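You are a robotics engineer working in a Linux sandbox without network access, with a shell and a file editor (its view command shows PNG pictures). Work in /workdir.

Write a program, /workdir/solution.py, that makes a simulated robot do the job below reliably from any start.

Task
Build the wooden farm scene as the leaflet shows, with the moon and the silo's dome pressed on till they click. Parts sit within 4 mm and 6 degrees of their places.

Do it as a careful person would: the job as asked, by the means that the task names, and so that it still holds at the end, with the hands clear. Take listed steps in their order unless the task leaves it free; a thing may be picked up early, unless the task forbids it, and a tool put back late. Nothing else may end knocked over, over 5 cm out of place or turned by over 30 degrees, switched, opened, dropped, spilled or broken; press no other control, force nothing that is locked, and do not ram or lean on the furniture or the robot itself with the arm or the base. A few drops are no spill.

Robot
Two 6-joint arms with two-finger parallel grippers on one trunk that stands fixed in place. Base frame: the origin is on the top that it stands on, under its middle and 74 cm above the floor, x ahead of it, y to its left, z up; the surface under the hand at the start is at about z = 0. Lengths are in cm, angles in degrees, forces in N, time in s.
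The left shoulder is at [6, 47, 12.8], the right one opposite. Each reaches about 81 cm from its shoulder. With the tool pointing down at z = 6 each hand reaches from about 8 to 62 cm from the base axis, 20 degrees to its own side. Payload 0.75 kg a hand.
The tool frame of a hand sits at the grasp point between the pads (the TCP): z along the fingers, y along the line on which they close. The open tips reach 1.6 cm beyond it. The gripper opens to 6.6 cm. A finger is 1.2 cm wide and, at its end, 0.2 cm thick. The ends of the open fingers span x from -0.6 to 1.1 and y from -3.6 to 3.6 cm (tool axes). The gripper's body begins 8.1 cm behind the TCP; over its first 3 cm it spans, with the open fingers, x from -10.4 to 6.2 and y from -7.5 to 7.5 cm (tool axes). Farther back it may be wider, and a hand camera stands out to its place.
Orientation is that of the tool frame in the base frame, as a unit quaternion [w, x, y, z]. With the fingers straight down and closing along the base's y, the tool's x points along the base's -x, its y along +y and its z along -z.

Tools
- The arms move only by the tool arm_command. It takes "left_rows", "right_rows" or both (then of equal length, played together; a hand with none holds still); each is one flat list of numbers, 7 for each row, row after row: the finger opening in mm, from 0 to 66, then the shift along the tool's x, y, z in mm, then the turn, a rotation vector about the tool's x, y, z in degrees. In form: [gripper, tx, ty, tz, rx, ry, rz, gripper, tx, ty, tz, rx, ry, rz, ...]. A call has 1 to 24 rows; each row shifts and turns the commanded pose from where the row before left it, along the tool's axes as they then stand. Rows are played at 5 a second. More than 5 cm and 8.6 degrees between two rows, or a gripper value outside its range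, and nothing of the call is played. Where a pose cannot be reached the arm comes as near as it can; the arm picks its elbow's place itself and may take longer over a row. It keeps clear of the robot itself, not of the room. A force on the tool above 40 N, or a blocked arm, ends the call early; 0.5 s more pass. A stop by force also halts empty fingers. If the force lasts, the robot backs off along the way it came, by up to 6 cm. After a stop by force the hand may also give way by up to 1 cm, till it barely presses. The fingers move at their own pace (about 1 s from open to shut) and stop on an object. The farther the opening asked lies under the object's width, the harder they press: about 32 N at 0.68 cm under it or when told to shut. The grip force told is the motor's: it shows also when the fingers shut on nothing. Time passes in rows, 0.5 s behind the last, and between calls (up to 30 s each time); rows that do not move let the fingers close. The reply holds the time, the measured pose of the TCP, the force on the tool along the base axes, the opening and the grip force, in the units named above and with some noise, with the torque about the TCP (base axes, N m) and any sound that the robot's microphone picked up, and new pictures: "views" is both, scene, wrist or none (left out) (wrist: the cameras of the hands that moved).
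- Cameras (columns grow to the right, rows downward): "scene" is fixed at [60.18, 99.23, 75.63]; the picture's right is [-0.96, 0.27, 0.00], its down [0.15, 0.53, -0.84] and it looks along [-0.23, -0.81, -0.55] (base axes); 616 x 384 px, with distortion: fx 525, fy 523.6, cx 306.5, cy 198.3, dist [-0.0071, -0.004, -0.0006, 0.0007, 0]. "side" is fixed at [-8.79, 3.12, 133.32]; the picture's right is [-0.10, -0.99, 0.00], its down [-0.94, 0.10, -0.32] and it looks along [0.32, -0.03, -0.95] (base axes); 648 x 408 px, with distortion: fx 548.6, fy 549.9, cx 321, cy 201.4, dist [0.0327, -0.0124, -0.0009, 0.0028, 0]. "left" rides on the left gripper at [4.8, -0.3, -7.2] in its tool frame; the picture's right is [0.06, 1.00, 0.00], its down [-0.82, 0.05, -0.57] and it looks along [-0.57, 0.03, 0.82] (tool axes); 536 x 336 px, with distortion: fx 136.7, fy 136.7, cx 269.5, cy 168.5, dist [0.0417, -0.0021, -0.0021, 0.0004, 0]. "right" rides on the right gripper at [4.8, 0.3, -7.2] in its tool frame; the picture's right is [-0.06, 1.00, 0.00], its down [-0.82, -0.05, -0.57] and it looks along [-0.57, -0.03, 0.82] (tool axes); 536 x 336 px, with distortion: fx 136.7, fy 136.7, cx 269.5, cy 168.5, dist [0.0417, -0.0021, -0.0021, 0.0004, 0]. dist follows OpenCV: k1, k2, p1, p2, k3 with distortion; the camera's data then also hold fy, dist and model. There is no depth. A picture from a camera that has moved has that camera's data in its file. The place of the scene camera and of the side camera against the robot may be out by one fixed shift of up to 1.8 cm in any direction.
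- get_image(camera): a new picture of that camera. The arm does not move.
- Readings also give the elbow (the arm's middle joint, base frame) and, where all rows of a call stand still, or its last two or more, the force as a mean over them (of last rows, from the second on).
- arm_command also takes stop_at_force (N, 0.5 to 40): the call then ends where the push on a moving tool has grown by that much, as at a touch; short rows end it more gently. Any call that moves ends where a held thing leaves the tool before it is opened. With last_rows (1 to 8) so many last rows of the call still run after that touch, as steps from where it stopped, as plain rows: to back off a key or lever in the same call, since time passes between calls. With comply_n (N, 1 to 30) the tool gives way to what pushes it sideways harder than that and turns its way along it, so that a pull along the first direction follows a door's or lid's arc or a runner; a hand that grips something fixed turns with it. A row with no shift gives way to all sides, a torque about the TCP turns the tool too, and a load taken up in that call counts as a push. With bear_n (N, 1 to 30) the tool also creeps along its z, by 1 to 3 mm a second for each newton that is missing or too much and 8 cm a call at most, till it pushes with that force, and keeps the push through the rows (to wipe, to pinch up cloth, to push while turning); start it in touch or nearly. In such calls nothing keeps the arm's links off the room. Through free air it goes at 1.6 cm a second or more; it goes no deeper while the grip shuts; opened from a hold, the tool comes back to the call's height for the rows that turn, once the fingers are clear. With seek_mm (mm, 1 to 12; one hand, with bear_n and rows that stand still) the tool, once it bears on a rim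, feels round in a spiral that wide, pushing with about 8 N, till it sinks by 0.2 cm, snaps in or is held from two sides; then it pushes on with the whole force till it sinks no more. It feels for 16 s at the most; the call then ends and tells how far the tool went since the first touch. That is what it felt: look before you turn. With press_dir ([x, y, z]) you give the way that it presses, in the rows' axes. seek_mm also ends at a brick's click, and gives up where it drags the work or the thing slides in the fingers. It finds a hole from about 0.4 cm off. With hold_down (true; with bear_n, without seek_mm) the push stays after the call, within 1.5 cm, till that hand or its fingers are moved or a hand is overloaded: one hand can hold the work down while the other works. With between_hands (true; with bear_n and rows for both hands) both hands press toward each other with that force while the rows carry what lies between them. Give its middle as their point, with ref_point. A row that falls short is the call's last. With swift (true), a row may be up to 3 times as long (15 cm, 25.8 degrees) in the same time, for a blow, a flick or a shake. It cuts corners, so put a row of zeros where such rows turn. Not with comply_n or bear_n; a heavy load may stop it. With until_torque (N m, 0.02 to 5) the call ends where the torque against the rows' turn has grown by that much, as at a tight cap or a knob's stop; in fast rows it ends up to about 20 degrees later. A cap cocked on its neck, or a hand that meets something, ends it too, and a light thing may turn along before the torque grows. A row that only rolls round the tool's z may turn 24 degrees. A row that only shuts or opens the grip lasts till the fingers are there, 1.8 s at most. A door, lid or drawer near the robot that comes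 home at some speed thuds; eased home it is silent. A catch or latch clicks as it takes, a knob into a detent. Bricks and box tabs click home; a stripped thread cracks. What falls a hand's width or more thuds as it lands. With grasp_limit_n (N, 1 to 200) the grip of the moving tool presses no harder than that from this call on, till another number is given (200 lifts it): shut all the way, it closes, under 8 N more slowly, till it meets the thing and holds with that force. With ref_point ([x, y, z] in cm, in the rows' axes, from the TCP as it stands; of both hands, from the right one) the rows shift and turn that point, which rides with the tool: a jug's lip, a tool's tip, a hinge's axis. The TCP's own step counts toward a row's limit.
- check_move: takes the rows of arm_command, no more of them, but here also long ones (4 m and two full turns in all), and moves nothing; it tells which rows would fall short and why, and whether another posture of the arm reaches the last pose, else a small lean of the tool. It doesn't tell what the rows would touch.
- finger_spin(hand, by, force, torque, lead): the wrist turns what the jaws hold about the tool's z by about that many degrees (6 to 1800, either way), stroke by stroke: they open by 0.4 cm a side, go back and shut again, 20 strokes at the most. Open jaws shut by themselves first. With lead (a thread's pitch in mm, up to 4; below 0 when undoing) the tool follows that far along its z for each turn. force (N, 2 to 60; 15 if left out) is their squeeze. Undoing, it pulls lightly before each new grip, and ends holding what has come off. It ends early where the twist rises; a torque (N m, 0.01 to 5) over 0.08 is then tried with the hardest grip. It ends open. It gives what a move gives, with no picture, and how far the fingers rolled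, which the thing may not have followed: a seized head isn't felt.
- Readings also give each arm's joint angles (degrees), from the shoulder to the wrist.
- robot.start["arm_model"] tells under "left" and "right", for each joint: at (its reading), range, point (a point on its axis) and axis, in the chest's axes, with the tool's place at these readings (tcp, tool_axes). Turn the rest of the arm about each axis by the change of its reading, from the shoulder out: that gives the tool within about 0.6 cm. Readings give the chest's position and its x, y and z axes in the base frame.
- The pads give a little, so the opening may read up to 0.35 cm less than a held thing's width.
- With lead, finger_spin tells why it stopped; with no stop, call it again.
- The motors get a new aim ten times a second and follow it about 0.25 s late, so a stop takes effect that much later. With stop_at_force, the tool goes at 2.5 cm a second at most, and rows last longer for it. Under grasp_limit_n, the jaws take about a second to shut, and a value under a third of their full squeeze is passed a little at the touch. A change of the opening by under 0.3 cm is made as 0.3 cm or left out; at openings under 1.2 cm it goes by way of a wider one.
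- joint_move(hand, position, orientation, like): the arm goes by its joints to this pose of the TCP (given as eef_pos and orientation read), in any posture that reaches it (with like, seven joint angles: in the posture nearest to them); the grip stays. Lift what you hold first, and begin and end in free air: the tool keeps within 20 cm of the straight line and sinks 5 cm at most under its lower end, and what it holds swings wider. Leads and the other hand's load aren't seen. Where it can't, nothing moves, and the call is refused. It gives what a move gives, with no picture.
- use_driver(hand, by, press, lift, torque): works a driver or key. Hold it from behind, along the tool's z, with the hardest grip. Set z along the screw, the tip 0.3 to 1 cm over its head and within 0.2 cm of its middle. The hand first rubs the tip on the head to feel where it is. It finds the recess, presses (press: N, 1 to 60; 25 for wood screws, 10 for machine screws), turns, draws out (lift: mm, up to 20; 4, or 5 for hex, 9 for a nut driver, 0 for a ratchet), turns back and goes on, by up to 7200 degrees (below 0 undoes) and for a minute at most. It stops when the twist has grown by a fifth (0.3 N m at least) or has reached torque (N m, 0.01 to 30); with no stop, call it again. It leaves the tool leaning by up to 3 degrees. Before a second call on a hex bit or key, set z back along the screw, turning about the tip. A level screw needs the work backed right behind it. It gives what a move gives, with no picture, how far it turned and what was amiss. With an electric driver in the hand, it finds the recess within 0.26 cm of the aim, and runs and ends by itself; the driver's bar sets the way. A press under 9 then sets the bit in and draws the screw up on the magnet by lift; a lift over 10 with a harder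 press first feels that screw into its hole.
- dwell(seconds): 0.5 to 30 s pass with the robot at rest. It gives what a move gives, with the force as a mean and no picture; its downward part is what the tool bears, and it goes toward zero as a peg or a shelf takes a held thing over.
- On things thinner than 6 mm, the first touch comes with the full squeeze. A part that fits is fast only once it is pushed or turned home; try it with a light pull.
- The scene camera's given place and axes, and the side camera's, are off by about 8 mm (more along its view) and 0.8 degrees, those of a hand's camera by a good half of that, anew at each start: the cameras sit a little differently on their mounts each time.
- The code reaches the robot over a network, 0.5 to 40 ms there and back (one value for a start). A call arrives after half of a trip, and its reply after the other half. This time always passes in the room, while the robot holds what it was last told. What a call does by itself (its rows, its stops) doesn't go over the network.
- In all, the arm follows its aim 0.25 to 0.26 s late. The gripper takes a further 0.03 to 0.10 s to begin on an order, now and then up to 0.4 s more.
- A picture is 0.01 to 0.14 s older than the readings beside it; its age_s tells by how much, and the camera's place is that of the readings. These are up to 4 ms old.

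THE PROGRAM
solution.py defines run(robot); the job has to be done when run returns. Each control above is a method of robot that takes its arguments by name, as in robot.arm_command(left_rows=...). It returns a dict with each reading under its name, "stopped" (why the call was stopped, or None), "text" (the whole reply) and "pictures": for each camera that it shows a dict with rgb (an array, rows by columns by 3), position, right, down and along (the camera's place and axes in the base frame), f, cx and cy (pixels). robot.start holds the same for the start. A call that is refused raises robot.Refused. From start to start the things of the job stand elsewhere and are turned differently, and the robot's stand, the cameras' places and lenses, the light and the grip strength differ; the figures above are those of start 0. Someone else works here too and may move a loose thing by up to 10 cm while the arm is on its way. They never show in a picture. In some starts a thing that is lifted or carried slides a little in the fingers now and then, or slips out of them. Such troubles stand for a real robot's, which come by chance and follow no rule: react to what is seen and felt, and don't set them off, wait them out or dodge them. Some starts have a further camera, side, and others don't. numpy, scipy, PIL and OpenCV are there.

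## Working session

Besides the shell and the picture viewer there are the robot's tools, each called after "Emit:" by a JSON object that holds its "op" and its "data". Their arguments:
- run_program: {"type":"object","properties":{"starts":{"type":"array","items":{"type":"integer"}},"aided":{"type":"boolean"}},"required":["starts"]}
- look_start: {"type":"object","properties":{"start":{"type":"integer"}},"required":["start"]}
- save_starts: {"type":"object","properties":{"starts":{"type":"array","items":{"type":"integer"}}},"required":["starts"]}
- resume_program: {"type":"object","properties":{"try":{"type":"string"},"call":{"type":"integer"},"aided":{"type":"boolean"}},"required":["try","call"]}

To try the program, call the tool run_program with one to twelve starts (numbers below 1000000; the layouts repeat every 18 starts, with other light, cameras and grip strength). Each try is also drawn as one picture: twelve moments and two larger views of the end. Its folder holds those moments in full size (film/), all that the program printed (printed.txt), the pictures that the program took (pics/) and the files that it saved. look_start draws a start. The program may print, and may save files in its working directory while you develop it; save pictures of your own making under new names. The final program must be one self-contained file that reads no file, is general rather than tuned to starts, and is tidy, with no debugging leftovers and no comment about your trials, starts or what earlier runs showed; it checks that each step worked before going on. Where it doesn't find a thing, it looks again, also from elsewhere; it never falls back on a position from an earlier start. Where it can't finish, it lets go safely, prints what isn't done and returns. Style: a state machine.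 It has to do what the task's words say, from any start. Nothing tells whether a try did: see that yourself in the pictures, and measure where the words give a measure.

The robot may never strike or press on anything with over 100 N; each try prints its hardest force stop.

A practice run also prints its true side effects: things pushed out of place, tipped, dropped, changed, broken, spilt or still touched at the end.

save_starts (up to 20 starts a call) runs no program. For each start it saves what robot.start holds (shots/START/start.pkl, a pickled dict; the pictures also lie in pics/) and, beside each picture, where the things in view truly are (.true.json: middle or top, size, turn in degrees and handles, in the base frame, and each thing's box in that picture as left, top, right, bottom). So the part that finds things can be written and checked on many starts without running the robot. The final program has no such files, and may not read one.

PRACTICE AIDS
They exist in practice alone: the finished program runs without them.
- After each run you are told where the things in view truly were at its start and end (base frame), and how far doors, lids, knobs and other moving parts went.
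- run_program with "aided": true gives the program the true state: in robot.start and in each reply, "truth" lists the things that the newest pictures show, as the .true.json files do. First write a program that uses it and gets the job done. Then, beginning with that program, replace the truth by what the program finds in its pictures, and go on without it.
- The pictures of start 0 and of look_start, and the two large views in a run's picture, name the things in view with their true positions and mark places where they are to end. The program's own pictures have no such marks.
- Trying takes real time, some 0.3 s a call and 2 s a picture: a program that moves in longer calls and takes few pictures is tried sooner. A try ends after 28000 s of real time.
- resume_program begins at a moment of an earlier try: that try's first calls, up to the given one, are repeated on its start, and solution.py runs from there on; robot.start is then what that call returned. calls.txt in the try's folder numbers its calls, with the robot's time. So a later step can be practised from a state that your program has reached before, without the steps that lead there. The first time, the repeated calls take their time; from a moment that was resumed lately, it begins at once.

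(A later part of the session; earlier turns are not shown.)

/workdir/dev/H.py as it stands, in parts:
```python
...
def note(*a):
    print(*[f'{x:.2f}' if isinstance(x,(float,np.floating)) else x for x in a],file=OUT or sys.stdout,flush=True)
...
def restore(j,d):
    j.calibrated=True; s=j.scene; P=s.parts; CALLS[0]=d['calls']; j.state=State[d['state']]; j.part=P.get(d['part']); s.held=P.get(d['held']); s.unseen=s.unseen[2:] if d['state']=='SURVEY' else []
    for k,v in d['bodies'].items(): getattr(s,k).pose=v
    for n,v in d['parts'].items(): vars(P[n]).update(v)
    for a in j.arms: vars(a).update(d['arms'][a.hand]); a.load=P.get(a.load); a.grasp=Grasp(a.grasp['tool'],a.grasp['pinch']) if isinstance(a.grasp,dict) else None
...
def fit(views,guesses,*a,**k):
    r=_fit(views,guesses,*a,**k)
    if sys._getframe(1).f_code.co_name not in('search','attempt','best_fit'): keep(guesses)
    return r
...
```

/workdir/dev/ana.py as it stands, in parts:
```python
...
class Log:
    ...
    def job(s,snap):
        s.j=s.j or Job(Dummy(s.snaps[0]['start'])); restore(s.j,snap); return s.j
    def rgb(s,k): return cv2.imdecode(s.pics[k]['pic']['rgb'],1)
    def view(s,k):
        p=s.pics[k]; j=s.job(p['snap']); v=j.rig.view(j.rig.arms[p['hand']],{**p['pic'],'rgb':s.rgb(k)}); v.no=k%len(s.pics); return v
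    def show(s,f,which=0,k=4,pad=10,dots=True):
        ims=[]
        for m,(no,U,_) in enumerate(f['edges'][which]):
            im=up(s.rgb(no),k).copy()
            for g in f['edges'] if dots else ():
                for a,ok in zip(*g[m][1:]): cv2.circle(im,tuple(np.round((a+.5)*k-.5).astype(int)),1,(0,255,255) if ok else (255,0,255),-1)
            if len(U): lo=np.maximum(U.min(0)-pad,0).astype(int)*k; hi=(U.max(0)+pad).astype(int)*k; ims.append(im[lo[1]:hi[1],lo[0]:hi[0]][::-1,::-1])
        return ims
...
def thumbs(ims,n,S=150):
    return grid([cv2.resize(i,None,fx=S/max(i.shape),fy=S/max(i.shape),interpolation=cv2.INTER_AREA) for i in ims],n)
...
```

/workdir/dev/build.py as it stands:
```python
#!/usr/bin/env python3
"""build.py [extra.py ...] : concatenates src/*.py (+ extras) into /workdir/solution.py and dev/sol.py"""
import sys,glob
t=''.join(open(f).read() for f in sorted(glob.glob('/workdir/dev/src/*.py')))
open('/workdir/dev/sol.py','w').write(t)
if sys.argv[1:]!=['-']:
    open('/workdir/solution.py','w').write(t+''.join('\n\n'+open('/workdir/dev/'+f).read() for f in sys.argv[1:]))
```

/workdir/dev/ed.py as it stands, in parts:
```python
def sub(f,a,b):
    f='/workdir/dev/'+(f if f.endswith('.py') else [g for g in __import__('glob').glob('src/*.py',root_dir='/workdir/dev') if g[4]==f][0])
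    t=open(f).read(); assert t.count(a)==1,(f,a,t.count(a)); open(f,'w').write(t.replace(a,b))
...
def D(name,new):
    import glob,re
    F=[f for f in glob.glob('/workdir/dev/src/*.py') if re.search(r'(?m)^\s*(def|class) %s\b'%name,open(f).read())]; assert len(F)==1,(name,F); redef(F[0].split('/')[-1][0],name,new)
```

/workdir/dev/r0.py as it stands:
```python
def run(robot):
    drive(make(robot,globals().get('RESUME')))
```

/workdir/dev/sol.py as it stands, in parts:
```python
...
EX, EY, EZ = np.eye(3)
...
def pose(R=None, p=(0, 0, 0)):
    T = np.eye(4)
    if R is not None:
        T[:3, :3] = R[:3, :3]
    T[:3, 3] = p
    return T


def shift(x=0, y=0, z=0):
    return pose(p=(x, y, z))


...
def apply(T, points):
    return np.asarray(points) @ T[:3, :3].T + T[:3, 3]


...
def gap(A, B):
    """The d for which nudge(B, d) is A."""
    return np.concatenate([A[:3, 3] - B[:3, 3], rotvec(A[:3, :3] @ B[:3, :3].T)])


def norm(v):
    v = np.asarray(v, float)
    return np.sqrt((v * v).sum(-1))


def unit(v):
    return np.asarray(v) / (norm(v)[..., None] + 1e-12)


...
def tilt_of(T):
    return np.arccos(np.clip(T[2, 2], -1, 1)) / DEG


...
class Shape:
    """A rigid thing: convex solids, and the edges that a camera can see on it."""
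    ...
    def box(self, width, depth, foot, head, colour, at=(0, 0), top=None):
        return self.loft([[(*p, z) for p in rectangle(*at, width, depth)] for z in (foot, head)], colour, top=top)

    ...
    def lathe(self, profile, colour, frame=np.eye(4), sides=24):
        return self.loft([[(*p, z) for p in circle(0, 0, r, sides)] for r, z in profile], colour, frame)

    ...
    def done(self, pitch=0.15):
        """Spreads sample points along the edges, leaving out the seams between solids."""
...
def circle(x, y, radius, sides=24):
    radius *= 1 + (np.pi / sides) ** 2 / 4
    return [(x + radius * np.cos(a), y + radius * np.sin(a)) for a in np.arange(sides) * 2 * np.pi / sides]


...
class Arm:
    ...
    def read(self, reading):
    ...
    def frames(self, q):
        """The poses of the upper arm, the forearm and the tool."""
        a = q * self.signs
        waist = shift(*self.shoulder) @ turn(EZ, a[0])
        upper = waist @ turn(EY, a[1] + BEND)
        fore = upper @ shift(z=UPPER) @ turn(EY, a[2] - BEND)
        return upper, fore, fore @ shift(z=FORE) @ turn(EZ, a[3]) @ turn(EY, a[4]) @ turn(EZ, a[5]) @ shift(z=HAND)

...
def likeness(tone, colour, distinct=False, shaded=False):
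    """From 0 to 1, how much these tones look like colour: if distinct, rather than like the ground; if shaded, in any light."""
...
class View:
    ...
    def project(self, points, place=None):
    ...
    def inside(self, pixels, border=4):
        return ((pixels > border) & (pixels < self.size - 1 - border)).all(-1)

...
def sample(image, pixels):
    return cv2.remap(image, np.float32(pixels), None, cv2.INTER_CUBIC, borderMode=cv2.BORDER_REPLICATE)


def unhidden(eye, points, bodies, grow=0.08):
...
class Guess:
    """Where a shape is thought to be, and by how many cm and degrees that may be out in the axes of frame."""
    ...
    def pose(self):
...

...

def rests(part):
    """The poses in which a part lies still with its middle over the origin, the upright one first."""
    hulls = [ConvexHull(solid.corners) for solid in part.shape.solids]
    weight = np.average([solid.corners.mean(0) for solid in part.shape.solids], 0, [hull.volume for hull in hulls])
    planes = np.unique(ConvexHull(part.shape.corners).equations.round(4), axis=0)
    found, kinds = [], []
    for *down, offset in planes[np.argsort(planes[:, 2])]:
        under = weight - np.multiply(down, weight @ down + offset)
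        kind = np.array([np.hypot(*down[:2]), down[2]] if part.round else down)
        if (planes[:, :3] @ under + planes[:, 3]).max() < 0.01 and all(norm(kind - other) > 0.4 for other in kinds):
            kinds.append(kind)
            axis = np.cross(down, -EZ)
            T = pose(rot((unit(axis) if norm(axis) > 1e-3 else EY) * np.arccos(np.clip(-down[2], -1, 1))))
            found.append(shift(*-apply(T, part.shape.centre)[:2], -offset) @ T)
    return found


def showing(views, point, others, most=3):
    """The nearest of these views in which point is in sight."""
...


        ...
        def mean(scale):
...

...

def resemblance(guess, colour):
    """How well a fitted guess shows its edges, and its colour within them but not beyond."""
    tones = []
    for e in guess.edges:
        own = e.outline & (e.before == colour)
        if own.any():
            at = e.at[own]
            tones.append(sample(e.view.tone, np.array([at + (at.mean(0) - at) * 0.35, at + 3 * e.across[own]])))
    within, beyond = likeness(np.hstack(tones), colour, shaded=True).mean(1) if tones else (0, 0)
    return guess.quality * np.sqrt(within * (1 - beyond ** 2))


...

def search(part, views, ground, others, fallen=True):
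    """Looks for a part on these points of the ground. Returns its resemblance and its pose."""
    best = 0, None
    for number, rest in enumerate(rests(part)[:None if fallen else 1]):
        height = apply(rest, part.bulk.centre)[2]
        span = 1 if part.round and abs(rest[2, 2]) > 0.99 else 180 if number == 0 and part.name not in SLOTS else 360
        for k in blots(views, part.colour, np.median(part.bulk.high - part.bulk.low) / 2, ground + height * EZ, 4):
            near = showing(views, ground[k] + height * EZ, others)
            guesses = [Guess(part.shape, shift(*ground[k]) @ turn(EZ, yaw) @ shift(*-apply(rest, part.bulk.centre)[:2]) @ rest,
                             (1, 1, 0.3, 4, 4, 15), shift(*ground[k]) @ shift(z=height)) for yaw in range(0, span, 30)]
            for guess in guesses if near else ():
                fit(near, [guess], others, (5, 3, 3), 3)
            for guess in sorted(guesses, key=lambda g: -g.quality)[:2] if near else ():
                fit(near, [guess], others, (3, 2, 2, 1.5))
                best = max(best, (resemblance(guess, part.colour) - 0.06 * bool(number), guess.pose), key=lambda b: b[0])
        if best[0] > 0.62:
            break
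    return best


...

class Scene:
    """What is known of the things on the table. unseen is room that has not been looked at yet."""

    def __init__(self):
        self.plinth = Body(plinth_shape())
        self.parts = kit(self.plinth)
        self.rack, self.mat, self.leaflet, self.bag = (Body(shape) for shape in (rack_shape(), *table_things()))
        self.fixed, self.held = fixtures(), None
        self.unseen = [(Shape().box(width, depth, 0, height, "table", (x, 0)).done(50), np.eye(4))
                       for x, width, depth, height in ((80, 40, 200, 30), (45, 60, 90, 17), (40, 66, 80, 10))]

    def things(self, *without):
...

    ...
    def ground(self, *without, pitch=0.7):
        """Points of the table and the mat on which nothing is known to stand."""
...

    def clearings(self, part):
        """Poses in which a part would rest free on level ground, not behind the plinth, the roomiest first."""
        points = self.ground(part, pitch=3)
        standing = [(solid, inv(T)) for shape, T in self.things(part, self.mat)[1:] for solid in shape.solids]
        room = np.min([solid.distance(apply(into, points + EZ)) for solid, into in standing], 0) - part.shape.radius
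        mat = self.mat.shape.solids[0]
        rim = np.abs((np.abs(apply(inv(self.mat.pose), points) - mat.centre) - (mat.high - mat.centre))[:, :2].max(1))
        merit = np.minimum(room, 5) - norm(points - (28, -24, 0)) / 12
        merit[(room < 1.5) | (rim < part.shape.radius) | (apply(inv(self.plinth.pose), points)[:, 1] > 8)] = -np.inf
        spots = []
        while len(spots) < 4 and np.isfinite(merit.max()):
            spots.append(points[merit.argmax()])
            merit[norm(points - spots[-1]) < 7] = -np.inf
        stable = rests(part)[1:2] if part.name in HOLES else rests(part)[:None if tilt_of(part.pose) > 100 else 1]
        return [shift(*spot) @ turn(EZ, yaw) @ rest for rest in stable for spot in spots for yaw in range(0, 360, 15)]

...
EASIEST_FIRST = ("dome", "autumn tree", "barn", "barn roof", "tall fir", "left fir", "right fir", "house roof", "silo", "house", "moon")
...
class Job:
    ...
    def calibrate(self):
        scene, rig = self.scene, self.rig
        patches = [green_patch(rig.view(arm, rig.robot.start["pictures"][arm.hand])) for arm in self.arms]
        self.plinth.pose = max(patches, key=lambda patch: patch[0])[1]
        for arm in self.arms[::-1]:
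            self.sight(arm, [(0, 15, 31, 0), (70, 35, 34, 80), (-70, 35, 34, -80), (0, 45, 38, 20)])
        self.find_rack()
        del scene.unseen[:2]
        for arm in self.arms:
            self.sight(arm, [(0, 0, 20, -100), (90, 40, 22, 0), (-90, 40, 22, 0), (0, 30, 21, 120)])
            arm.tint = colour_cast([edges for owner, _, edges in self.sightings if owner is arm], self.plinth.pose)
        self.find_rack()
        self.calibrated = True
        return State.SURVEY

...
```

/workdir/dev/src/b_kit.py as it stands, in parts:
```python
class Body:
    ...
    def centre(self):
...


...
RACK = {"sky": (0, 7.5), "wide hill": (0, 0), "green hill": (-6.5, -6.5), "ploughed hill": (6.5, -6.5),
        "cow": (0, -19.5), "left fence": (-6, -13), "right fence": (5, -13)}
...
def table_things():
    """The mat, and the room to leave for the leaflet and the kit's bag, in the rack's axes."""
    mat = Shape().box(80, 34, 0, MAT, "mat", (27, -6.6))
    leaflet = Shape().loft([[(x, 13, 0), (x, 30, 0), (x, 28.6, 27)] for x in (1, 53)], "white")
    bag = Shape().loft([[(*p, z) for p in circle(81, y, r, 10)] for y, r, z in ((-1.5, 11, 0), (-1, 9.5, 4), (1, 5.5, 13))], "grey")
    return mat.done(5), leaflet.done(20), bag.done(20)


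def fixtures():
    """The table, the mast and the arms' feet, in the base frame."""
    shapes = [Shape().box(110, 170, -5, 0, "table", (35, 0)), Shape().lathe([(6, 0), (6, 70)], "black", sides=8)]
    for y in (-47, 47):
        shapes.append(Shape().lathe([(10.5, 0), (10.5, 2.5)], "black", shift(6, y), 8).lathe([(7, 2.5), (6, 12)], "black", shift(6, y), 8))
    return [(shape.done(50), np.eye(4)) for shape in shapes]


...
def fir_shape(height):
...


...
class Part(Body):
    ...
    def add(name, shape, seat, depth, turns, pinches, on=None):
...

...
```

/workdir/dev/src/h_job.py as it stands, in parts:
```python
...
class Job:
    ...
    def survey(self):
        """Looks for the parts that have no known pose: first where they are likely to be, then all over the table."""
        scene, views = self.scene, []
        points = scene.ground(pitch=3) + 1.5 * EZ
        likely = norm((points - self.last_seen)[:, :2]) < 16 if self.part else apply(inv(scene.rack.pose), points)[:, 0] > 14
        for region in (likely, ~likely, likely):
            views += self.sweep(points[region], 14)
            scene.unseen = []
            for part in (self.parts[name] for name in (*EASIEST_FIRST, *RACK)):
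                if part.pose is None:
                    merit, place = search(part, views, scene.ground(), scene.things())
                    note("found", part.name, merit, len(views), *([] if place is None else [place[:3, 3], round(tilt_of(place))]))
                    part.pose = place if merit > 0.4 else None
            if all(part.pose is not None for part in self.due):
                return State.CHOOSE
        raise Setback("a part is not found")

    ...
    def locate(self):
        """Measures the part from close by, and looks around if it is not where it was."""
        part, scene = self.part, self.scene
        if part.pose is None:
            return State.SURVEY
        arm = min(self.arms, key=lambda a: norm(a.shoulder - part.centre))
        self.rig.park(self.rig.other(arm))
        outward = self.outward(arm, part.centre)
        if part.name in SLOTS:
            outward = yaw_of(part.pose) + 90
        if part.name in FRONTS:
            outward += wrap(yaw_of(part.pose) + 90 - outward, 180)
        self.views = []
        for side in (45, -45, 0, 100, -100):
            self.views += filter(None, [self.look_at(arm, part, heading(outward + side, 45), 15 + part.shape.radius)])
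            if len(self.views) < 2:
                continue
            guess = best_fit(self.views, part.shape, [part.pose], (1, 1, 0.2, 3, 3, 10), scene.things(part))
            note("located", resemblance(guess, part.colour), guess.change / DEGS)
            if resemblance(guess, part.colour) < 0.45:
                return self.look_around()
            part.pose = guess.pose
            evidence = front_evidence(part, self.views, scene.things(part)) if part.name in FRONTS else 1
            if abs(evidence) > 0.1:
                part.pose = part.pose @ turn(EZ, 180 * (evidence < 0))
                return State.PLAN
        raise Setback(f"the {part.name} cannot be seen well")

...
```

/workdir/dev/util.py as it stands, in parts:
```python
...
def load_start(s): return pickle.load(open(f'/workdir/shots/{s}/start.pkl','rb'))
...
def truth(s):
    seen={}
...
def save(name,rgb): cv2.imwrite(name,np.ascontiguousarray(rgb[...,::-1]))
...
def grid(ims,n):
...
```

Emit:
{"op": "run_program", "data": {"starts": [36,37,39,40], "aided": true}}

```text
start 36: the program ran to its end; ended at 153 s after 73 calls; force stops 0; side effects: none; picture: runs/025_start36/film.png
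truly, at the start (base frame, cm): farm plinth middle [30.0, -2.0, 2.5], turned -90.0 degrees; night sky panel middle [46.6, 25.0, 8.4], turned -90.0 degrees; wide hill middle [39.5, 25.0, 5.3], turned -90.0 degrees; dark green hill middle [33.0, 31.5, 3.7], turned -90.0 degrees; ploughed hill middle [33.0, 18.5, 3.4], turned -90.0 degrees; picket fence middle [26.5, 31.0, 2.6], turned -90.0 degrees; picket fence middle [26.5, 20.0, 2.6], turned -90.0 degrees; wooden cow middle [20.0, 25.4, 3.0], turned -90.0 degrees; tall fir middle [46.6, -12.7, 5.0], turned 48.0 degrees; short fir middle [42.6, -41.9, 4.0], turned 111.0 degrees; short fir middle [33.8, -35.8, 4.0], turned 10.0 degrees; autumn tree middle [52.7, -31.8, 1.1], turned 115.0 degrees; wooden barn middle [44.3, -1.8, 2.8], turned -126.0 degrees; barn roof middle [28.0, -22.0, 2.1], turned -90.0 degrees; wooden house middle [41.1, -24.8, 3.0], turned -169.0 degrees; house roof middle [22.0, -30.6, 2.1], turned -144.0 degrees
truly, at the end (base frame, cm): farm plinth middle [30.0, -2.0, 2.5], turned -90.0 degrees; night sky panel middle [46.6, 25.0, 8.4], turned -90.0 degrees; wide hill middle [39.5, 25.0, 5.3], turned -90.0 degrees; dark green hill middle [33.0, 31.5, 3.7], turned -90.0 degrees; ploughed hill middle [33.0, 18.5, 3.4], turned -90.0 degrees; picket fence middle [26.5, 31.0, 2.6], turned -90.0 degrees; picket fence middle [26.5, 20.0, 2.6], turned -90.0 degrees; wooden cow middle [20.0, 25.4, 3.0], turned -90.0 degrees; tall fir middle [46.6, -12.7, 5.0], turned 48.0 degrees; short fir middle [42.6, -41.9, 4.0], turned 111.0 degrees; short fir middle [33.8, -35.8, 4.0], turned 10.0 degrees; autumn tree middle [52.7, -31.8, 1.1], turned 115.0 degrees; wooden barn middle [44.3, -1.8, 2.8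], turned -126.0 degrees; barn roof middle [28.0, -22.0, 2.1], turned -90.0 degrees; wooden house middle [41.1, -24.8, 3.0], turned -169.0 degrees; house roof middle [22.0, -30.6, 2.1], turned -144.0 degrees
Stopped because the right arm was stopped on its way. Not done: sky, moon, wide hill, ploughed hill, green hill, house, silo, barn, house roof, dome, barn roof, tall fir, left fir, right fir, autumn tree, cow, left fence, right fence.

start 37: the program ran to its end; ended at 574 s after 280 calls; force stops 0; side effects: none; picture: runs/025_start37/film.png
truly, at the start (base frame, cm): farm plinth middle [35.0, 3.0, 2.5], turned -90.0 degrees; night sky panel middle [51.6, 30.0, 8.4], turned -90.0 degrees; wide hill middle [44.5, 30.0, 5.3], turned -90.0 degrees; dark green hill middle [38.0, 36.5, 3.7], turned -90.0 degrees; ploughed hill middle [38.0, 23.5, 3.4], turned -90.0 degrees; picket fence middle [31.5, 36.0, 2.6], turned -90.0 degrees; picket fence middle [31.5, 25.0, 2.6], turned -90.0 degrees; wooden cow middle [25.0, 30.4, 3.0], turned -90.0 degrees; tall fir middle [51.4, -7.1, 5.0], turned 158.0 degrees; short fir middle [54.8, -36.4, 4.0], turned -83.0 degrees; short fir middle [42.4, -23.1, 4.0], turned -75.0 degrees; autumn tree middle [44.2, -36.6, 3.3], turned -132.0 degrees; wooden barn middle [37.4, -17.2, 2.8], turned -78.0 degrees; barn roof middle [28.9, -36.5, 2.1], turned 80.0 degrees; wooden house middle [55.8, -30.9, 2.9], turned 100.0 degrees; house roof middle [31.1, -28.4, 2.1], turned 6.0 degrees
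truly, at the end (base frame, cm): farm plinth middle [35.0, 3.0, 2.5], turned -90.0 degrees; night sky panel middle [51.6, 30.0, 8.4], turned -90.0 degrees; wide hill middle [44.5, 30.0, 5.3], turned -90.0 degrees; dark green hill middle [38.0, 36.5, 3.7], turned -90.0 degrees; ploughed hill middle [38.0, 23.5, 3.4], turned -90.0 degrees; picket fence middle [31.5, 36.0, 2.6], turned -90.0 degrees; picket fence middle [31.5, 25.0, 2.6], turned -90.0 degrees; wooden cow middle [25.0, 30.4, 3.0], turned -90.0 degrees; tall fir middle [51.4, -7.1, 5.0], turned 158.0 degrees; short fir middle [54.8, -36.4, 4.0], turned -83.0 degrees; short fir middle [42.4, -23.1, 4.0], turned -75.0 degrees; autumn tree middle [44.2, -36.6, 3.3], turned -132.0 degrees; wooden barn middle [37.4, -17.2, 2.8], turned -78.0 degrees; barn roof middle [28.9, -36.5, 2.1], turned 80.0 degrees; wooden house middle [55.8, -30.9, 2.9], turned 100.0 degrees; house roof middle [31.1, -28.4, 2.1], turned 6.0 degrees
Stopped because a part is not found. Not done: sky, moon, wide hill, ploughed hill, green hill, house, silo, barn, house roof, dome, barn roof, tall fir, left fir, right fir, autumn tree, cow, left fence, right fence.

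start 39: the program ran to its end; ended at 415 s after 215 calls; force stops 0; side effects: none; picture: runs/025_start39/film.png
truly, at the start (base frame, cm): farm plinth middle [35.0, 3.0, 2.5], turned -90.0 degrees; night sky panel middle [51.6, 30.0, 8.4], turned -90.0 degrees; wide hill middle [44.5, 30.0, 5.3], turned -90.0 degrees; dark green hill middle [38.0, 36.5, 3.7], turned -90.0 degrees; ploughed hill middle [38.0, 23.5, 3.4], turned -90.0 degrees; picket fence middle [31.5, 36.0, 2.6], turned -90.0 degrees; picket fence middle [31.5, 25.0, 2.6], turned -90.0 degrees; wooden cow middle [25.0, 30.4, 3.0], turned -90.0 degrees; tall fir middle [50.5, -13.1, 5.0], turned 31.0 degrees; short fir middle [54.3, -36.2, 4.0], turned 101.0 degrees; short fir middle [46.6, -34.1, 4.0], turned 43.0 degrees; autumn tree middle [34.7, -31.0, 3.3], turned -156.0 degrees; wooden barn middle [41.1, -13.7, 2.8], turned 12.0 degrees; barn roof middle [31.6, -13.5, 2.1], turned -15.0 degrees; wooden house middle [53.6, -22.7, 3.0], turned 105.0 degrees; house roof middle [32.3, -36.8, 2.1], turned 81.0 degrees
truly, at the end (base frame, cm): farm plinth middle [35.0, 3.0, 2.5], turned -90.0 degrees; night sky panel middle [51.6, 30.0, 8.4], turned -90.0 degrees; wide hill middle [44.5, 30.0, 5.3], turned -90.0 degrees; dark green hill middle [38.0, 36.5, 3.7], turned -90.0 degrees; ploughed hill middle [38.0, 23.5, 3.4], turned -90.0 degrees; picket fence middle [31.5, 36.0, 2.6], turned -90.0 degrees; picket fence middle [31.5, 25.0, 2.6], turned -90.0 degrees; wooden cow middle [25.0, 30.4, 3.0], turned -90.0 degrees; tall fir middle [50.5, -13.1, 5.0], turned 31.0 degrees; short fir middle [54.3, -36.2, 4.0], turned 101.0 degrees; short fir middle [46.6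, -34.1, 4.0], turned 43.0 degrees; autumn tree middle [34.7, -31.0, 3.3], turned -156.0 degrees; wooden barn middle [41.1, -13.7, 2.8], turned 12.0 degrees; barn roof middle [31.6, -13.5, 2.1], turned -15.0 degrees; wooden house middle [53.6, -22.7, 3.0], turned 105.0 degrees; house roof middle [32.3, -36.8, 2.1], turned 81.0 degrees
Stopped because a part is not found. Not done: sky, moon, wide hill, ploughed hill, green hill, house, silo, barn, house roof, dome, barn roof, tall fir, left fir, right fir, autumn tree, cow, left fence, right fence.

start 40: the program ran to its end; ended at 2882 s after 1766 calls; force stops 0; side effects: none; picture: runs/025_start40/film.png
truly, at the start (base frame, cm): farm plinth middle [30.0, -2.0, 2.5], turned -90.0 degrees; night sky panel middle [46.6, 25.0, 8.4], turned -90.0 degrees; wide hill middle [39.5, 25.0, 5.3], turned -90.0 degrees; dark green hill middle [33.0, 31.5, 3.7], turned -90.0 degrees; ploughed hill middle [33.0, 18.5, 3.4], turned -90.0 degrees; picket fence middle [26.5, 31.0, 2.6], turned -90.0 degrees; picket fence middle [26.5, 20.0, 2.6], turned -90.0 degrees; wooden cow middle [20.0, 25.4, 3.0], turned -90.0 degrees; tall fir middle [46.3, 0.8, 5.0], turned 27.0 degrees; short fir middle [32.3, -43.0, 3.4], turned 9.0 degrees; short fir middle [51.0, -31.5, 3.4], turned -61.0 degrees; autumn tree middle [43.9, -39.1, 3.3], turned 171.0 degrees; wooden barn middle [38.4, -20.2, 2.8], turned -132.0 degrees; barn roof middle [28.0, -22.0, 2.1], turned -90.0 degrees; wooden house middle [40.6, -27.4, 3.0], turned -70.0 degrees; house roof middle [24.8, -35.5, 2.1], turned -18.0 degrees
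truly, at the end (base frame, cm): farm plinth middle [30.0, -2.0, 2.5], turned -90.0 degrees; night sky panel middle [37.5, -1.9, 9.7], turned -90.0 degrees; wide hill middle [35.3, -1.9, 6.6], turned -90.0 degrees; dark green hill middle [33.2, 3.5, 5.0], turned -90.0 degrees; ploughed hill middle [33.2, -7.5, 4.7], turned -90.0 degrees; picket fence middle [26.5, 31.0, 2.6], turned -90.0 degrees; picket fence middle [26.5, 20.0, 2.6], turned -90.0 degrees; wooden cow middle [22.8, -1.6, 4.3], turned -90.0 degrees; tall fir middle [30.6, -12.0, 6.3], turned -53.0 degrees; short fir middle [25.4, -12.0, 5.3], turned -17.0 degrees; short fir middle [25.4, 8.1, 5.3], turned -74.0 degrees; autumn tree middle [26.4, -3.2, 4.5], turned -132.0 degrees; wooden barn middle [29.3, 4.3, 5.4], turned -90.0 degrees; barn roof middle [29.3, 4.3, 8.3], turned -90.0 degrees; wooden house middle [34.2, -28.7, 3.0], turned -83.0 degrees; house roof middle [24.8, -35.5, 2.1], turned -18.0 degrees
```

```bash
cd /workdir/dev && ./b
```

```text
025_start36 <57 STOPPED 61 stopped in row 23 (right hand): the arm was blocked (upper > <57 SURVEY None the right arm was stopped on its way> <61 STOPPED 65 stopped in row 23 (right hand): the arm was blocked (upper > <61 SURVEY None the right arm was stopped on its way> <65 STOPPED 69 stopped in row 23 (right hand): the arm was blocked (upper > <65 SURVEY None the right arm was stopped on its way> <69 STOPPED 73 stopped in row 23 (right hand): the arm was blocked (upper > <69 SURVEY None the right arm was stopped on its way> calls 73
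025_start37 <57 STOPPED 90 stopped in row 9 (right hand): the arm was blocked (upper a> <57 SURVEY None the right arm was stopped on its way> <90 STOPPED 120 stopped in row 23 (right hand): the arm was blocked (upper> <90 SURVEY None the right arm was stopped on its way> ?house 0.26 8 56.09 -31.18 4.7 165 ?moon 0.21 8 17.19 -32.99 -0.21 2 ?house 0.33 14 33.81 22.99 0.67 6 ?moon 0.21 14 17.19 -32.99 -0.21 2 ?house 0.33 22 55.01 -31.22 0.8 15 ?moon 0.25 22 17.19 -32.98 -0.23 1 <120 SURVEY None a part is not found> ?house 0.39 8 55. -31.22 0.87 16 ?moon 0.30 8 17.21 -33.05 -0.07 2 ?house 0.39 13 55. -31.22 0.87 16 ?moon 0.30 13 17.21 -33.05 -0.07 2 ?house 0.34 21 55. -31.19 0.82 16 ?moon 0.32 21 17.2 -33.04 -0.11 2 <201 SURVEY None a part is not found> calls 280
025_start39 <57 STOPPED 81 stopped in row 5 (right hand): the arm was blocked (upper a> <57 SURVEY None the right arm was stopped on its way> <81 STOPPED 108 stopped in row 7 (right hand): the arm was blocked; the co> <81 SURVEY None the right arm was stopped on its way> <108 STOPPED 126 stopped in row 6 (right hand): the arm was blocked (hand o> <108 SURVEY None the right arm was stopped on its way> ?tall fir 0.50 9 54.31 -35.85 0.41 10 ?right fir 0.50 9 50.76 -13.24 0.77 1 ?house 0.50 9 53.75 -22.8 4.62 179 ?moon 0.33 9 51.63 -44.94 0.07 1 ?moon 0.33 14 51.63 -44.94 0.07 1 ?moon 0.35 23 51.57 -44.84 1.58 95 <126 SURVEY None a part is not found> calls 215
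025_start40 ?house 0.44 11 40.91 -27.17 0.4 1 ?moon 0.35 11 21.54 -42.16 0.06 7 ?moon 0.35 20 21.54 -42.16 0.06 7 ?moon 0.39 34 21.5 -41.97 0.12 14 <57 SURVEY None a part is not found> ?moon 0.32 11 21.64 -42.19 0.17 8 ?moon 0.32 20 21.64 -42.19 0.17 8 ?moon 0.43 31 21.63 -42.08 0.14 7 sky:l2 <369 LOCATE moon the right arm was stopped on its way> <378 LOCATE moon the right arm was stopped on its way> <382 LOCATE moon the right arm was stopped on its way> <386 LOCATE moon the right arm was stopped on its way> <386 SKIP moon> wh:l1 ph:lr1 gh:l1 <586 LOCATE house the house is not where it was> ?house 0.37 4 34.38 -28.6 0.41 1 ?house 0.37 18 34.38 -28.6 0.41 1 ?house 0.35 21 34.36 -28.6 0.37 0 <596 SURVEY house a part is not found> ?house 0.37 3 34.42 -28.53 0.39 1 ?house 0.37 17 34.42 -28.52 0.38 1 ?house 0.32 20 34.38 -28.55 0.38 0 <679 SURVEY house a part is not found> ?house 0.37 4 34.36 -28.59 0.41 1 ?house 0.37 18 34.36 -28.59 0.41 1 ?house 0.28 21 34.36 -28.57 0.37 1 <760 SURVEY house a part is not found> <760 SKIP house> sil:r1 bar:r2 <1018 NB snap at -1.10> dom:r2 brf:r1 tfr:r1 lfr:r1 rfr:r1(0.49 0.32 3.54) at:r1 cow:l1 <1378 LOCATE left fence the left fence is not where it was> ?house 0.41 3 34.84 -28.7 0.79 6 ?left fence 0.17 3 27.37 28.61 0.59 3 ?left fence 0.30 17 52.85 -13.84 1.38 49 ?left fence 0.30 20 52.85 -13.84 1.38 49 <1389 SURVEY left fence a part is not found> ?left fence 0.34 3 53.35 -3.59 0.04 2 ?left fence 0.29 17 26.48 34.05 3.23 89 ?left fence 0.25 20 26.53 34.11 3.29 89 <1465 SURVEY left fence a part is not found> ?left fence 0.27 3 26.55 34.15 2.87 84 ?left fence 0.38 17 51.84 -11.66 3.1 92 ?left fence 0.38 21 51.84 -11.66 3.1 92 <1541 SURVEY left fence a part is not found> <1541 SKIP left fence> <1620 LOCATE right fence the right fence is not where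 it was> ?left fence 0.17 3 27.66 30.33 0.3 3 ?right fence 0.17 3 27.66 30.33 0.3 3 <1626 STOPPED 1693 stopped in row 12 (right hand): the arm was blocked (uppe> <1626 SURVEY right fence the right arm was stopped on its way> <1693 STOPPED 1694 stopped in row 5 (right hand): the arm was blocked; the c> <1693 SURVEY right fence the right arm was stopped on its way> ?left fence 0.31 4 34.19 -24.44 1.8 44 ?right fence 0.31 4 34.19 -24.44 1.8 44 <1694 STOPPED 1766 stopped in row 11 (right hand): the arm was blocked (uppe> <1694 SURVEY right fence the right arm was stopped on its way> <1694 SKIP right fence> calls 1766
```

```bash
cd /workdir/dev && cat ../runs/025*/notes.txt | grep STOPPED | cut -d: -f2- | sort | uniq -c; python3 - <<'EOF'
from ana import *
for r in ('36','37','39','40'):
    L=Log('025_start'+r); T={m[1]:m[2] for m in L.moves if m[0]=='text'}; prev=None;n=0
    for m in L.moves:
        if m[0]=='move':
            if m[1] in T and 'snap' not in str(T[m[1]]) and n<(1 if r=='36' else 3): n+=1; print(r,m[1],'from',prev[13].round(),'at',m[13].round(),'mot',m[11].round(),str(T[m[1]])[-150:] if 'blocked' not in str(T[m[1]]) else '')
            if m[3]=='right': prev=m
st=load_start(0); print([j['range'] for j in st['arm_model']['right']['joints']] if 'joints' in st['arm_model']['right'] else st['arm_model']['right'])
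EOF
```

```text
      1  the arm was blocked (hand on something outside); the commanded pose is now the measured one
      9  the arm was blocked (upper arm on something outside); the commanded pose is now the measured one
      2  the arm was blocked; the commanded pose is now the measured one
36 61 from [ -9.   8.  95.  19.  62. 140.] at [ 68. -44. 133.   3.  74. 117.] mot [ 69. -43. 133.  -0.  72. 119.] 
37 90 from [ 15. -37. 118.  -0.  85.   0.] at [ 43. -39. 128.   9.  92. -15.] mot [ 44. -38. 128.   7.  91. -14.] 
37 91 from [ 43. -39. 128.   9.  92. -15.] at [ 51. -24. 121.  13.  90.  -7.] mot [ 52. -23. 121.  11.  89.  -6.] ['the right upper arm leant on something, up to 25 N', 'hardest press of base, trunk or arm so far: 44 N', 'stops so far: 1']
37 92 from [ 51. -24. 121.  13.  90.  -7.] at [ 52. -19. 118.  14.  89.  -5.] mot [ 54. -19. 119.  12.  88.  -4.] ['hardest press of base, trunk or arm so far: 44 N', 'stops so far: 1']
39 81 from [ 54. -32. 124.   6.  92. -40.] at [ 54. -33. 128.   8.  93. -41.] mot [ 55. -33. 128.   6.  93. -41.] 
39 82 from [ 54. -33. 128.   8.  93. -41.] at [ 58. -23. 119.   9.  89. -38.] mot [ 59. -23. 119.   7.  89. -39.] ['the right upper arm leant on something, up to 4 N', 'hardest press of base, trunk or arm so far: 48 N', 'stops so far: 1']
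39 83 from [ 58. -23. 119.   9.  89. -38.] at [ 60. -19. 116.   9.  87. -37.] mot [ 61. -19. 116.   7.  87. -37.] ['hardest press of base, trunk or arm so far: 48 N', 'stops so far: 1']
40 378 from [-38. -15. 143.  29.  78. -70.] at [ -2. -15. 142.  10.  78. -47.] mot [ -2. -15. 142.   9.  79. -49.] ["right hand out of reach, approached as far as the arm can: row 7 (row 7: the arm would meet the robot's body; short by 0.4 cm and 7.0 degrees)"]
40 382 from [-39. -15. 143.  30.  78. -70.] at [ -3. -15. 142.   9.  77. -47.] mot [ -3. -15. 142.   8.  78. -48.] ["right hand out of reach, approached as far as the arm can: row 7 (row 7: the arm would meet the robot's body; short by 0.4 cm and 7.0 degrees)"]
40 386 from [-38. -14. 143.  30.  79. -70.] at [ -1. -16. 142.   8.  77. -45.] mot [ -1. -15. 142.   7.  78. -47.] ["right hand out of reach, approached as far as the arm can: row 7 (row 7: the arm would meet the robot's body; short by 0.3 cm and 6.0 degrees)"]
{'at': [50.69, 9.11, 0.0, 79.16, -0.05, 92.7, 50.4], 'range': [[-175.0, 175.0], [-104.0, 70.0], [0.0, 0.0], [2.0, 178.0], [-175.0, 175.0], [-105.0, 126.0], [-175.0, 175.0]], 'point': [[6.0, -47.0, -4.8], [6.0, -47.0, 0.0], [6.0, -47.0, 0.0], [12.73, -38.78, 28.68], [25.4, -23.31, 29.29], [31.73, -15.58, 29.59], [31.63, -15.72, 19.12]], 'axis': [[0.0, 0.0, 1.0], [-0.7737, 0.6336, 0.0], [0.0, 0.0, 0.0], [-0.7737, 0.6336, 0.0], [0.6333, 0.7733, 0.0303], [-0.7737, 0.6336, -0.0009], [-0.01, -0.0136, -0.9999]], 'slides': [False, False, False, False, False, False, False], 'tcp': [31.54, -15.85, 9.62], 'tool_axes': [[-0.9999, -0.0041, 0.0093], [-0.0043, 0.9999, -0.0136], [-0.0093, -0.0136, -0.9999]]}
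```

```bash
cd /workdir/dev && python3 - <<'EOF'
from ana import *
L=Log('025_start39'); j=L.job(L.snaps[-1]); a=j.arms[1]
for m in L.moves:
    if m[0]=='move' and m[1] in(108,126): F=a.frames(m[13]); print(m[1],m[13].round(),F[1][:3,3],F[2][:3,3],apply(F[2],(-10.4,0,-10)),apply(F[2],(0,0,-20)))
print([(s,[t['centre'][:2]+[t['yaw']] for t in truth(s) if t['name']=='wide hill'][0]) for s in range(18)])
K=[k for k,p in enumerate(L.pics) if p['calls']<126][-3:]
ims=[]
for k in K:
    v=L.view(k); im=L.rgb(k).copy(); W=L.j.scene.rack.pose
    for P,c in ((np.linspace((95,-40,0),(95,40,0),80),(255,0,0)),(np.linspace((-20,34,0),(95,34,0),80),(0,0,255)),(np.vstack([s.skin for b in (L.j.scene.leaflet,L.j.scene.bag) for s in b.shape.solids]),(0,255,255))):
        for u in v.project(apply(W,P)): cv2.circle(im,tuple(u.round().astype(int)),1,c,-1)
    ims.append(im[::-1,::-1])
save('/tmp/a.png',grid(ims[1:],2))
EOF
```

```text
108 [ 49. -35. 126.   2.  95.  14.] [ -2.01 -56.31  40.8 ] [ 15.73 -34.4   20.59] [ 25.12 -28.05  29.51] [ 17.56 -33.57  40.49]
126 [-35. -32. 128.  18.  91.   7.] [ -2.72 -40.83  41.45] [ 23.02 -51.46  19.09] [ 29.95 -61.57  26.71] [ 21.59 -58.04  37.93]
[(0, [39.5, 25.0, -90.0]), (1, [44.5, 30.0, -90.0]), (2, [44.5, 30.0, -90.0]), (3, [44.5, 30.0, -90.0]), (4, [39.5, 25.0, -90.0]), (5, [43.8, 28.7, -89.0]), (6, [44.5, 30.0, -90.0]), (7, [39.5, 25.0, -90.0]), (8, [44.8, 30.5, -90.0]), (9, [44.5, 25.0, -90.0]), (10, [44.5, 30.0, -90.0]), (11, [44.5, 30.0, -90.0]), (12, [44.5, 25.0, -90.0]), (13, [44.5, 30.0, -90.0]), (14, [44.5, 30.0, -90.0]), (15, [44.5, 30.0, -90.0]), (16, [44.5, 30.0, -90.0]), (17, [44.5, 30.0, -90.0])]
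```

View /tmp/a.png

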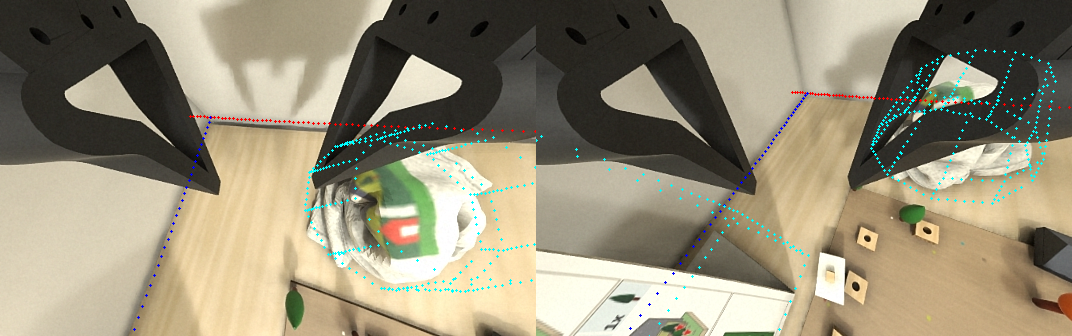

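```bash
cd /workdir/dev && python3 - <<'EOF'
from ed import *
S('''"""The mat, and the room to leave for the leaflet and the kit's bag, in the rack's axes."""''','''"""The mat, and the room to leave for the leaflet, the walls and the kit's bag, in the rack's axes."""''')
S('''    bag = Shape().loft''','''    leaflet.box(10, 120, 0, 80, "white", (97, -20)).box(150, 10, 0, 80, "white", (25, 38)).box(30, 55, 0, 40, "white", (-50, 5))
    bag = Shape().loft''')
S('''        self.unseen = [(Shape().box(width, depth, 0, height, "table", (x, 0)).done(50), np.eye(4))
                       for x, width, depth, height in ((80, 40, 200, 30), (45, 60, 90, 17), (40, 66, 80, 10))]''',
'''        self.unseen = [(Shape().box(width, depth, 0, height, "table", at).done(50), np.eye(4)) for *at, width, depth, height in
                       ((40, 0, 72, 80, 10), (80, 0, 40, 200, 30), (45, 0, 60, 90, 17), (25, -66, 120, 10, 80))]''')
S('del scene.unseen[:2]','del scene.unseen[1:]')
sub('H.py','s.unseen[2:]','s.unseen[:1]')
S('''Shape().lathe([(10.5, 0), (10.5, 2.5)], "black", shift(6, y), 8).lathe([(7, 2.5), (6, 12)], "black", shift(6, y), 8)''','''Shape().lathe([(11, 0), (11, 3), (6.5, 13)], "black", shift(6, y), 8)''')
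D('resemblance','''
def resemblance(guess, colour):
    """How well a fitted guess shows both its edges and its colour."""
    inner = []
    for e in guess.edges:
        own = e.at[e.outline & (e.before == colour)]
        if len(own):
            tones = sample(e.view.tone, (own + (own.mean(0) - own) * 0.35)[None])[0]
            inner.append((likeness(tones, colour) + likeness(tones, colour, shaded=True)) / 2)
    return guess.quality * np.sqrt(np.concatenate(inner).mean()) if inner else 0
''')
open('sv.py','w').write('''"""sv.py RUN... : offline search on the first survey's views; prints merits, flags wrong ones"""
from ana import *
NAMES={'short fir':'fir','wooden barn':'barn','wooden house':'house'}
def bench(r,ims,most=14):
    L=Log(r); K=[k for k,p in enumerate(L.pics) if p['snap']['state']=='SURVEY' and p['snap']['part'] is None]
    V=[]
    for k in K:
        v=L.view(k)
        if all(norm(gap(v.pose,w.pose))>1 for w in V) and len(V)<most: V.append(v)
    S=L.job(L.pics[K[0]]['snap']).scene; T=truth(int(L.dir.split('start')[1])%18); o=[]; t0=time.time()
    for n in EASIEST_FIRST:
        p=S.parts[n]; m,P=search(p,V,S.ground(),S.things()); p.pose=P
        if P is None: o.append(n+':NONE'); continue
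        t=min([t for t in T if NAMES.get(t['name'],t['name'])==p.kind],key=lambda t:norm(p.centre-t['centre']),default=None)
        bad=t and (norm(p.centre-t['centre'])>1.3 or abs(t['tilt']-tilt_of(P))>10) or not t and tilt_of(P)>20
        o.append(f"{n[:2]+n[-1]}:{m*100:.0f}"+(f'WRONG{p.centre.round()}{tilt_of(P):.0f}' if bad else ''))
        if bad or m<.6: fit(showing(V,p.centre,S.things(p)),[Guess(p.shape,P,[.01]*6)],S.things(p),(2,1.5)); ims+=L.show(FITS[-1])[:2]
        if m<.4: p.pose=None
    print(L.dir[14:],len(V),*o,round(time.time()-t0),flush=True)
if __name__=='__main__':
    ims=[]
    for a in sys.argv[1:]:
        for d in sorted(glob.glob(f'/workdir/runs/{a}*')): bench(d[14:],ims)
    if ims: save('/tmp/a.png',thumbs(ims[:24],8,130))
''')
EOF
python3 build.py - && python3 sv.py 024 025_start37 025_start39 025_start40
```

```text
024_start20 13 doe:87 aue:78 ban:89 baf:86 tar:35WRONG[ 46. -29.   5.]1 ler:90 rir:86 hof:69 sio:68 hoe:80 mon:72 10
024_start22 10 doe:87 aue:87 ban:80 baf:93 tar:50 ler:90 rir:88 hof:82 sio:86 hoe:77 mon:71 8
025_start37 14 doe:95 aue:81 ban:78 baf:91 tar:78 ler:87 rir:86 hof:71 sio:78 hoe:88 mon:81 8
025_start39 14 doe:92 aue:80 ban:87 baf:84 tar:80WRONG[ 54. -37.   5.]10 ler:82 rir:57WRONG[ 51. -13.   4.]1 hof:69 sio:78 hoe:81 mon:77 10
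025_start40 14 doe:91 aue:82 ban:84 baf:87 tar:80 ler:87 rir:79 hof:79 sio:82 hoe:75 mon:76 9
```

View /tmp/a.png

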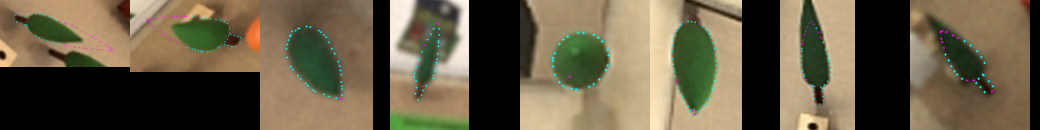

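```bash
cd /workdir/dev && python3 - <<'EOF'
from ed import *
D('showing','''
def showing(views, point, others, most=4):
    """Those of these views that show point from near by and from different sides."""
    ways = {v: v.pose[:3, 3] - point for v in views
            if v.inside(v.project(point), 8) and unhidden(v.pose[:3, 3], point[None], v.screens + others)[0]}
    chosen, taken = [], [EZ]
    while ways and len(chosen) < most:
        chosen.append(max(ways, key=lambda v: min(0.6, 0.1 + norm(unit(ways[v]) - taken).min()) / norm(ways[v]) ** 2))
        taken.append(unit(ways.pop(chosen[-1])))
    return chosen
''')
S('ground + height * EZ, 4):','ground + height * EZ, 4 if number else 7):')
S('def search(part, views, ground, others, fallen=True):','def search(part, views, ground, others):')
S('rests(part)[:None if fallen else 1]','rests(part)')
S('''    def clearings(self''','''    def identify(self, views):
        """Finds in these views the parts that have no pose, the plainest first."""
        found, fresh = {part: (1, None) for part in self.parts.values() if part.pose is None}, set()
        while found:
            part = max(found, key=lambda p: max(found[p][0], LIKE * (p not in fresh)))
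            merit, place = found[part]
            if part not in fresh:
                found[part] = search(part, views, self.ground(), self.things())
                fresh.add(part)
            elif merit < LIKE:
                break
            else:
                note("found", part.name, merit, len(views), place[:3, 3], round(tilt_of(place)))
                part.pose = found.pop(part)[1]
                fresh = {p for p in fresh & set(found) if found[p][0] > 0.7 and norm(apply(found[p][1], p.shape.centre) - part.centre) > 3}

    def clearings(self''')
S('''            for part in (self.parts[name] for name in (*EASIEST_FIRST, *RACK)):
                if part.pose is None:
                    merit, place = search(part, views, scene.ground(), scene.things())
                    note("found", part.name, merit, len(views), *([] if place is None else [place[:3, 3], round(tilt_of(place))]))
                    part.pose = place if merit > 0.4 else None
''','''            scene.identify(views)
''')
import re
t=open('src/h_job.py').read(); open('src/h_job.py','w').write(re.sub('EASIEST_FIRST = .*\n','',t))
S('class Scene:','LIKE = 0.45\n\n\nclass Scene:')
S('place if merit > 0.4 else None','place if merit > LIKE else None')
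S('if resemblance(guess, part.colour) < 0.45:','if resemblance(guess, part.colour) < (0.3 if part.name in RACK else LIKE):')
sub('sv.py','''    for n in EASIEST_FIRST:
        p=S.parts[n]; m,P=search(p,V,S.ground(),S.things()); p.pose=P
''','''    import ana; M={}; ana.note=lambda a,n,m,*r:M.update({n:m}); S.identify(V)
    for n in [n for n in S.parts if n not in RACK]:
        p=S.parts[n]; m,P=M.get(n),p.pose
''')
EOF
python3 build.py - && python3 sv.py 024 025_start37 025_start39 025_start40
```

```text
024_start20 13 mon:72 hoe:77 sio:75 ban:86 hof:66 doe:87 baf:86 tar:50 ler:87 rir:81 aue:76 17
024_start22 10 mon:70 hoe:75 sio:86 ban:80 hof:83 doe:87 baf:93 tar:50 ler:91 rir:89 aue:87 15
025_start37 14 mon:77 hoe:88 sio:78 ban:80 hof:70 doe:95 baf:90 tar:78 ler:87 rir:82 aue:82 12
025_start39 14 mon:75 hoe:82 sio:76 ban:86 hof:70 doe:90 baf:84 tar:63 ler:77 rir:77 aue:82 18
025_start40 14 mon:76 hoe:71 sio:82 ban:81 hof:78 doe:92 baf:87 tar:80 ler:87 rir:79 aue:81 13
```

```bash
cd /workdir/dev && cat > tones.py <<'EOF'
from ana import *
import collections
C=collections.defaultdict(list)
for a in sys.argv[1:]:
  for d in sorted(glob.glob(f'/workdir/runs/{a}*')):
    L=Log(d[14:])
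    for f in L.fits:
        if f['by']=='locate':
            for no,U,ok in f['edges'][0]:
                if ok.sum()>15 and ok.mean()>.4: v=L.view(no); U=U[ok]; C[f['part']].append(sample(v.tone,(U+(U.mean(0)-U)*.35)[None])[0])
for n,t in C.items(): t=np.vstack(t); c=L.j.parts[n].colour; print(n,c,np.median(t,0),(np.percentile(t,84,0)-np.percentile(t,16,0))/2,round(likeness(t,c).mean(),2))
EOF
python3 tones.py 024_start20 025_start40
```

```text
sky navy [3.9  0.   0.27] [0.13 0.02 0.03] 0.97
moon cream [ 5.54 -0.02 -0.07] [0.06 0.03 0.05] 0.57
wide hill lime [ 4.45  0.02 -1.34] [0.26 0.02 0.19] 0.97
ploughed hill soil [ 4.15  0.76 -0.41] [0.28 0.06 0.07] 0.99
green hill pine [ 4.08 -0.5  -0.44] [0.24 0.06 0.05] 0.98
house white [ 5.26  0.09 -0.16] [0.33 0.08 0.09] 0.82
silo grey [ 4.62  0.09 -0.09] [0.31 0.04 0.06] 0.9
barn red [ 4.37  1.03 -0.31] [0.23 0.3  0.05] 0.85
house roof slate [ 4.32  0.04 -0.01] [0.15 0.02 0.02] 0.98
dome teal [ 4.49 -0.71  0.  ] [0.45 0.09 0.02] 0.94
barn roof maroon [ 4.27  0.7  -0.33] [0.34 0.09 0.08] 0.98
tall fir fir [ 3.89 -0.43 -0.43] [0.1  0.11 0.04] 0.93
left fir fir [ 3.91 -0.48 -0.72] [0.2  0.1  0.04] 0.9
right fir fir [ 3.94 -0.46 -0.71] [0.22 0.09 0.05] 0.92
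autumn tree orange [ 4.31  0.77 -0.82] [0.34 0.09 0.22] 0.86
cow black [ 4.21  0.09 -0.11] [0.54 0.04 0.08] 0.61
left fence white [ 5.15  0.07 -0.12] [0.17 0.02 0.02] 1.0
right fence white [ 4.94  0.09 -0.14] [0.11 0.02 0.02] 0.99
```

```bash
cd /workdir/dev && python3 - <<'EOF'
from ed import *
S('def fir_shape(height):','def fir_shape(height, colour):')
S('*upper], "fir")','*upper], colour)')
S('fir_shape(8.8)','fir_shape(8.8, "pine")')
S('"left fir", fir_shape(6.8)','"left fir", fir_shape(6.8, "fir")')
S('"right fir", fir_shape(6.8)','"right fir", fir_shape(6.8, "fir")')
S('"fir": ((3.9, -0.47, -0.7), (0.25, 0.14, 0.17))','"fir": ((3.95, -0.46, -0.72), (0.27, 0.14, 0.14))')
S('"pine": ((3.95, -0.5, -0.47)','"pine": ((3.97, -0.48, -0.45)')
S('"cream": ((5.25, 0.06, -0.16), (0.25, 0.04, 0.06))','"cream": ((5.33, 0.04, -0.14), (0.25, 0.05, 0.07))')
S('"navy": ((3.7, 0.02, 0.3)','"navy": ((3.8, 0.01, 0.28)')
S('"teal": ((4.2, -0.95, 0.0)','"teal": ((4.3, -0.87, 0.0)')
S('"black": ((3.6, 0.05, -0.1)','"black": ((3.75, 0.06, -0.1)')
S('"slate": ((4.15,','"slate": ((4.2,')
EOF
python3 build.py H.py r0.py && python3 sv.py 024 025_start39
```

```text
024_start20 13 mon:78 hoe:77 sio:75 ban:86 hof:68 doe:91 baf:86 tar:71 ler:87 rir:82 aue:76 13
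024_start22 10 mon:70 hoe:75 sio:86 ban:80 hof:83 doe:87 baf:93 tar:74 ler:91 rir:90 aue:87 9
025_start39 14 mon:84 hoe:82 sio:76 ban:86 hof:72 doe:92 baf:84 tar:84 ler:79 rir:78 aue:82 15
```

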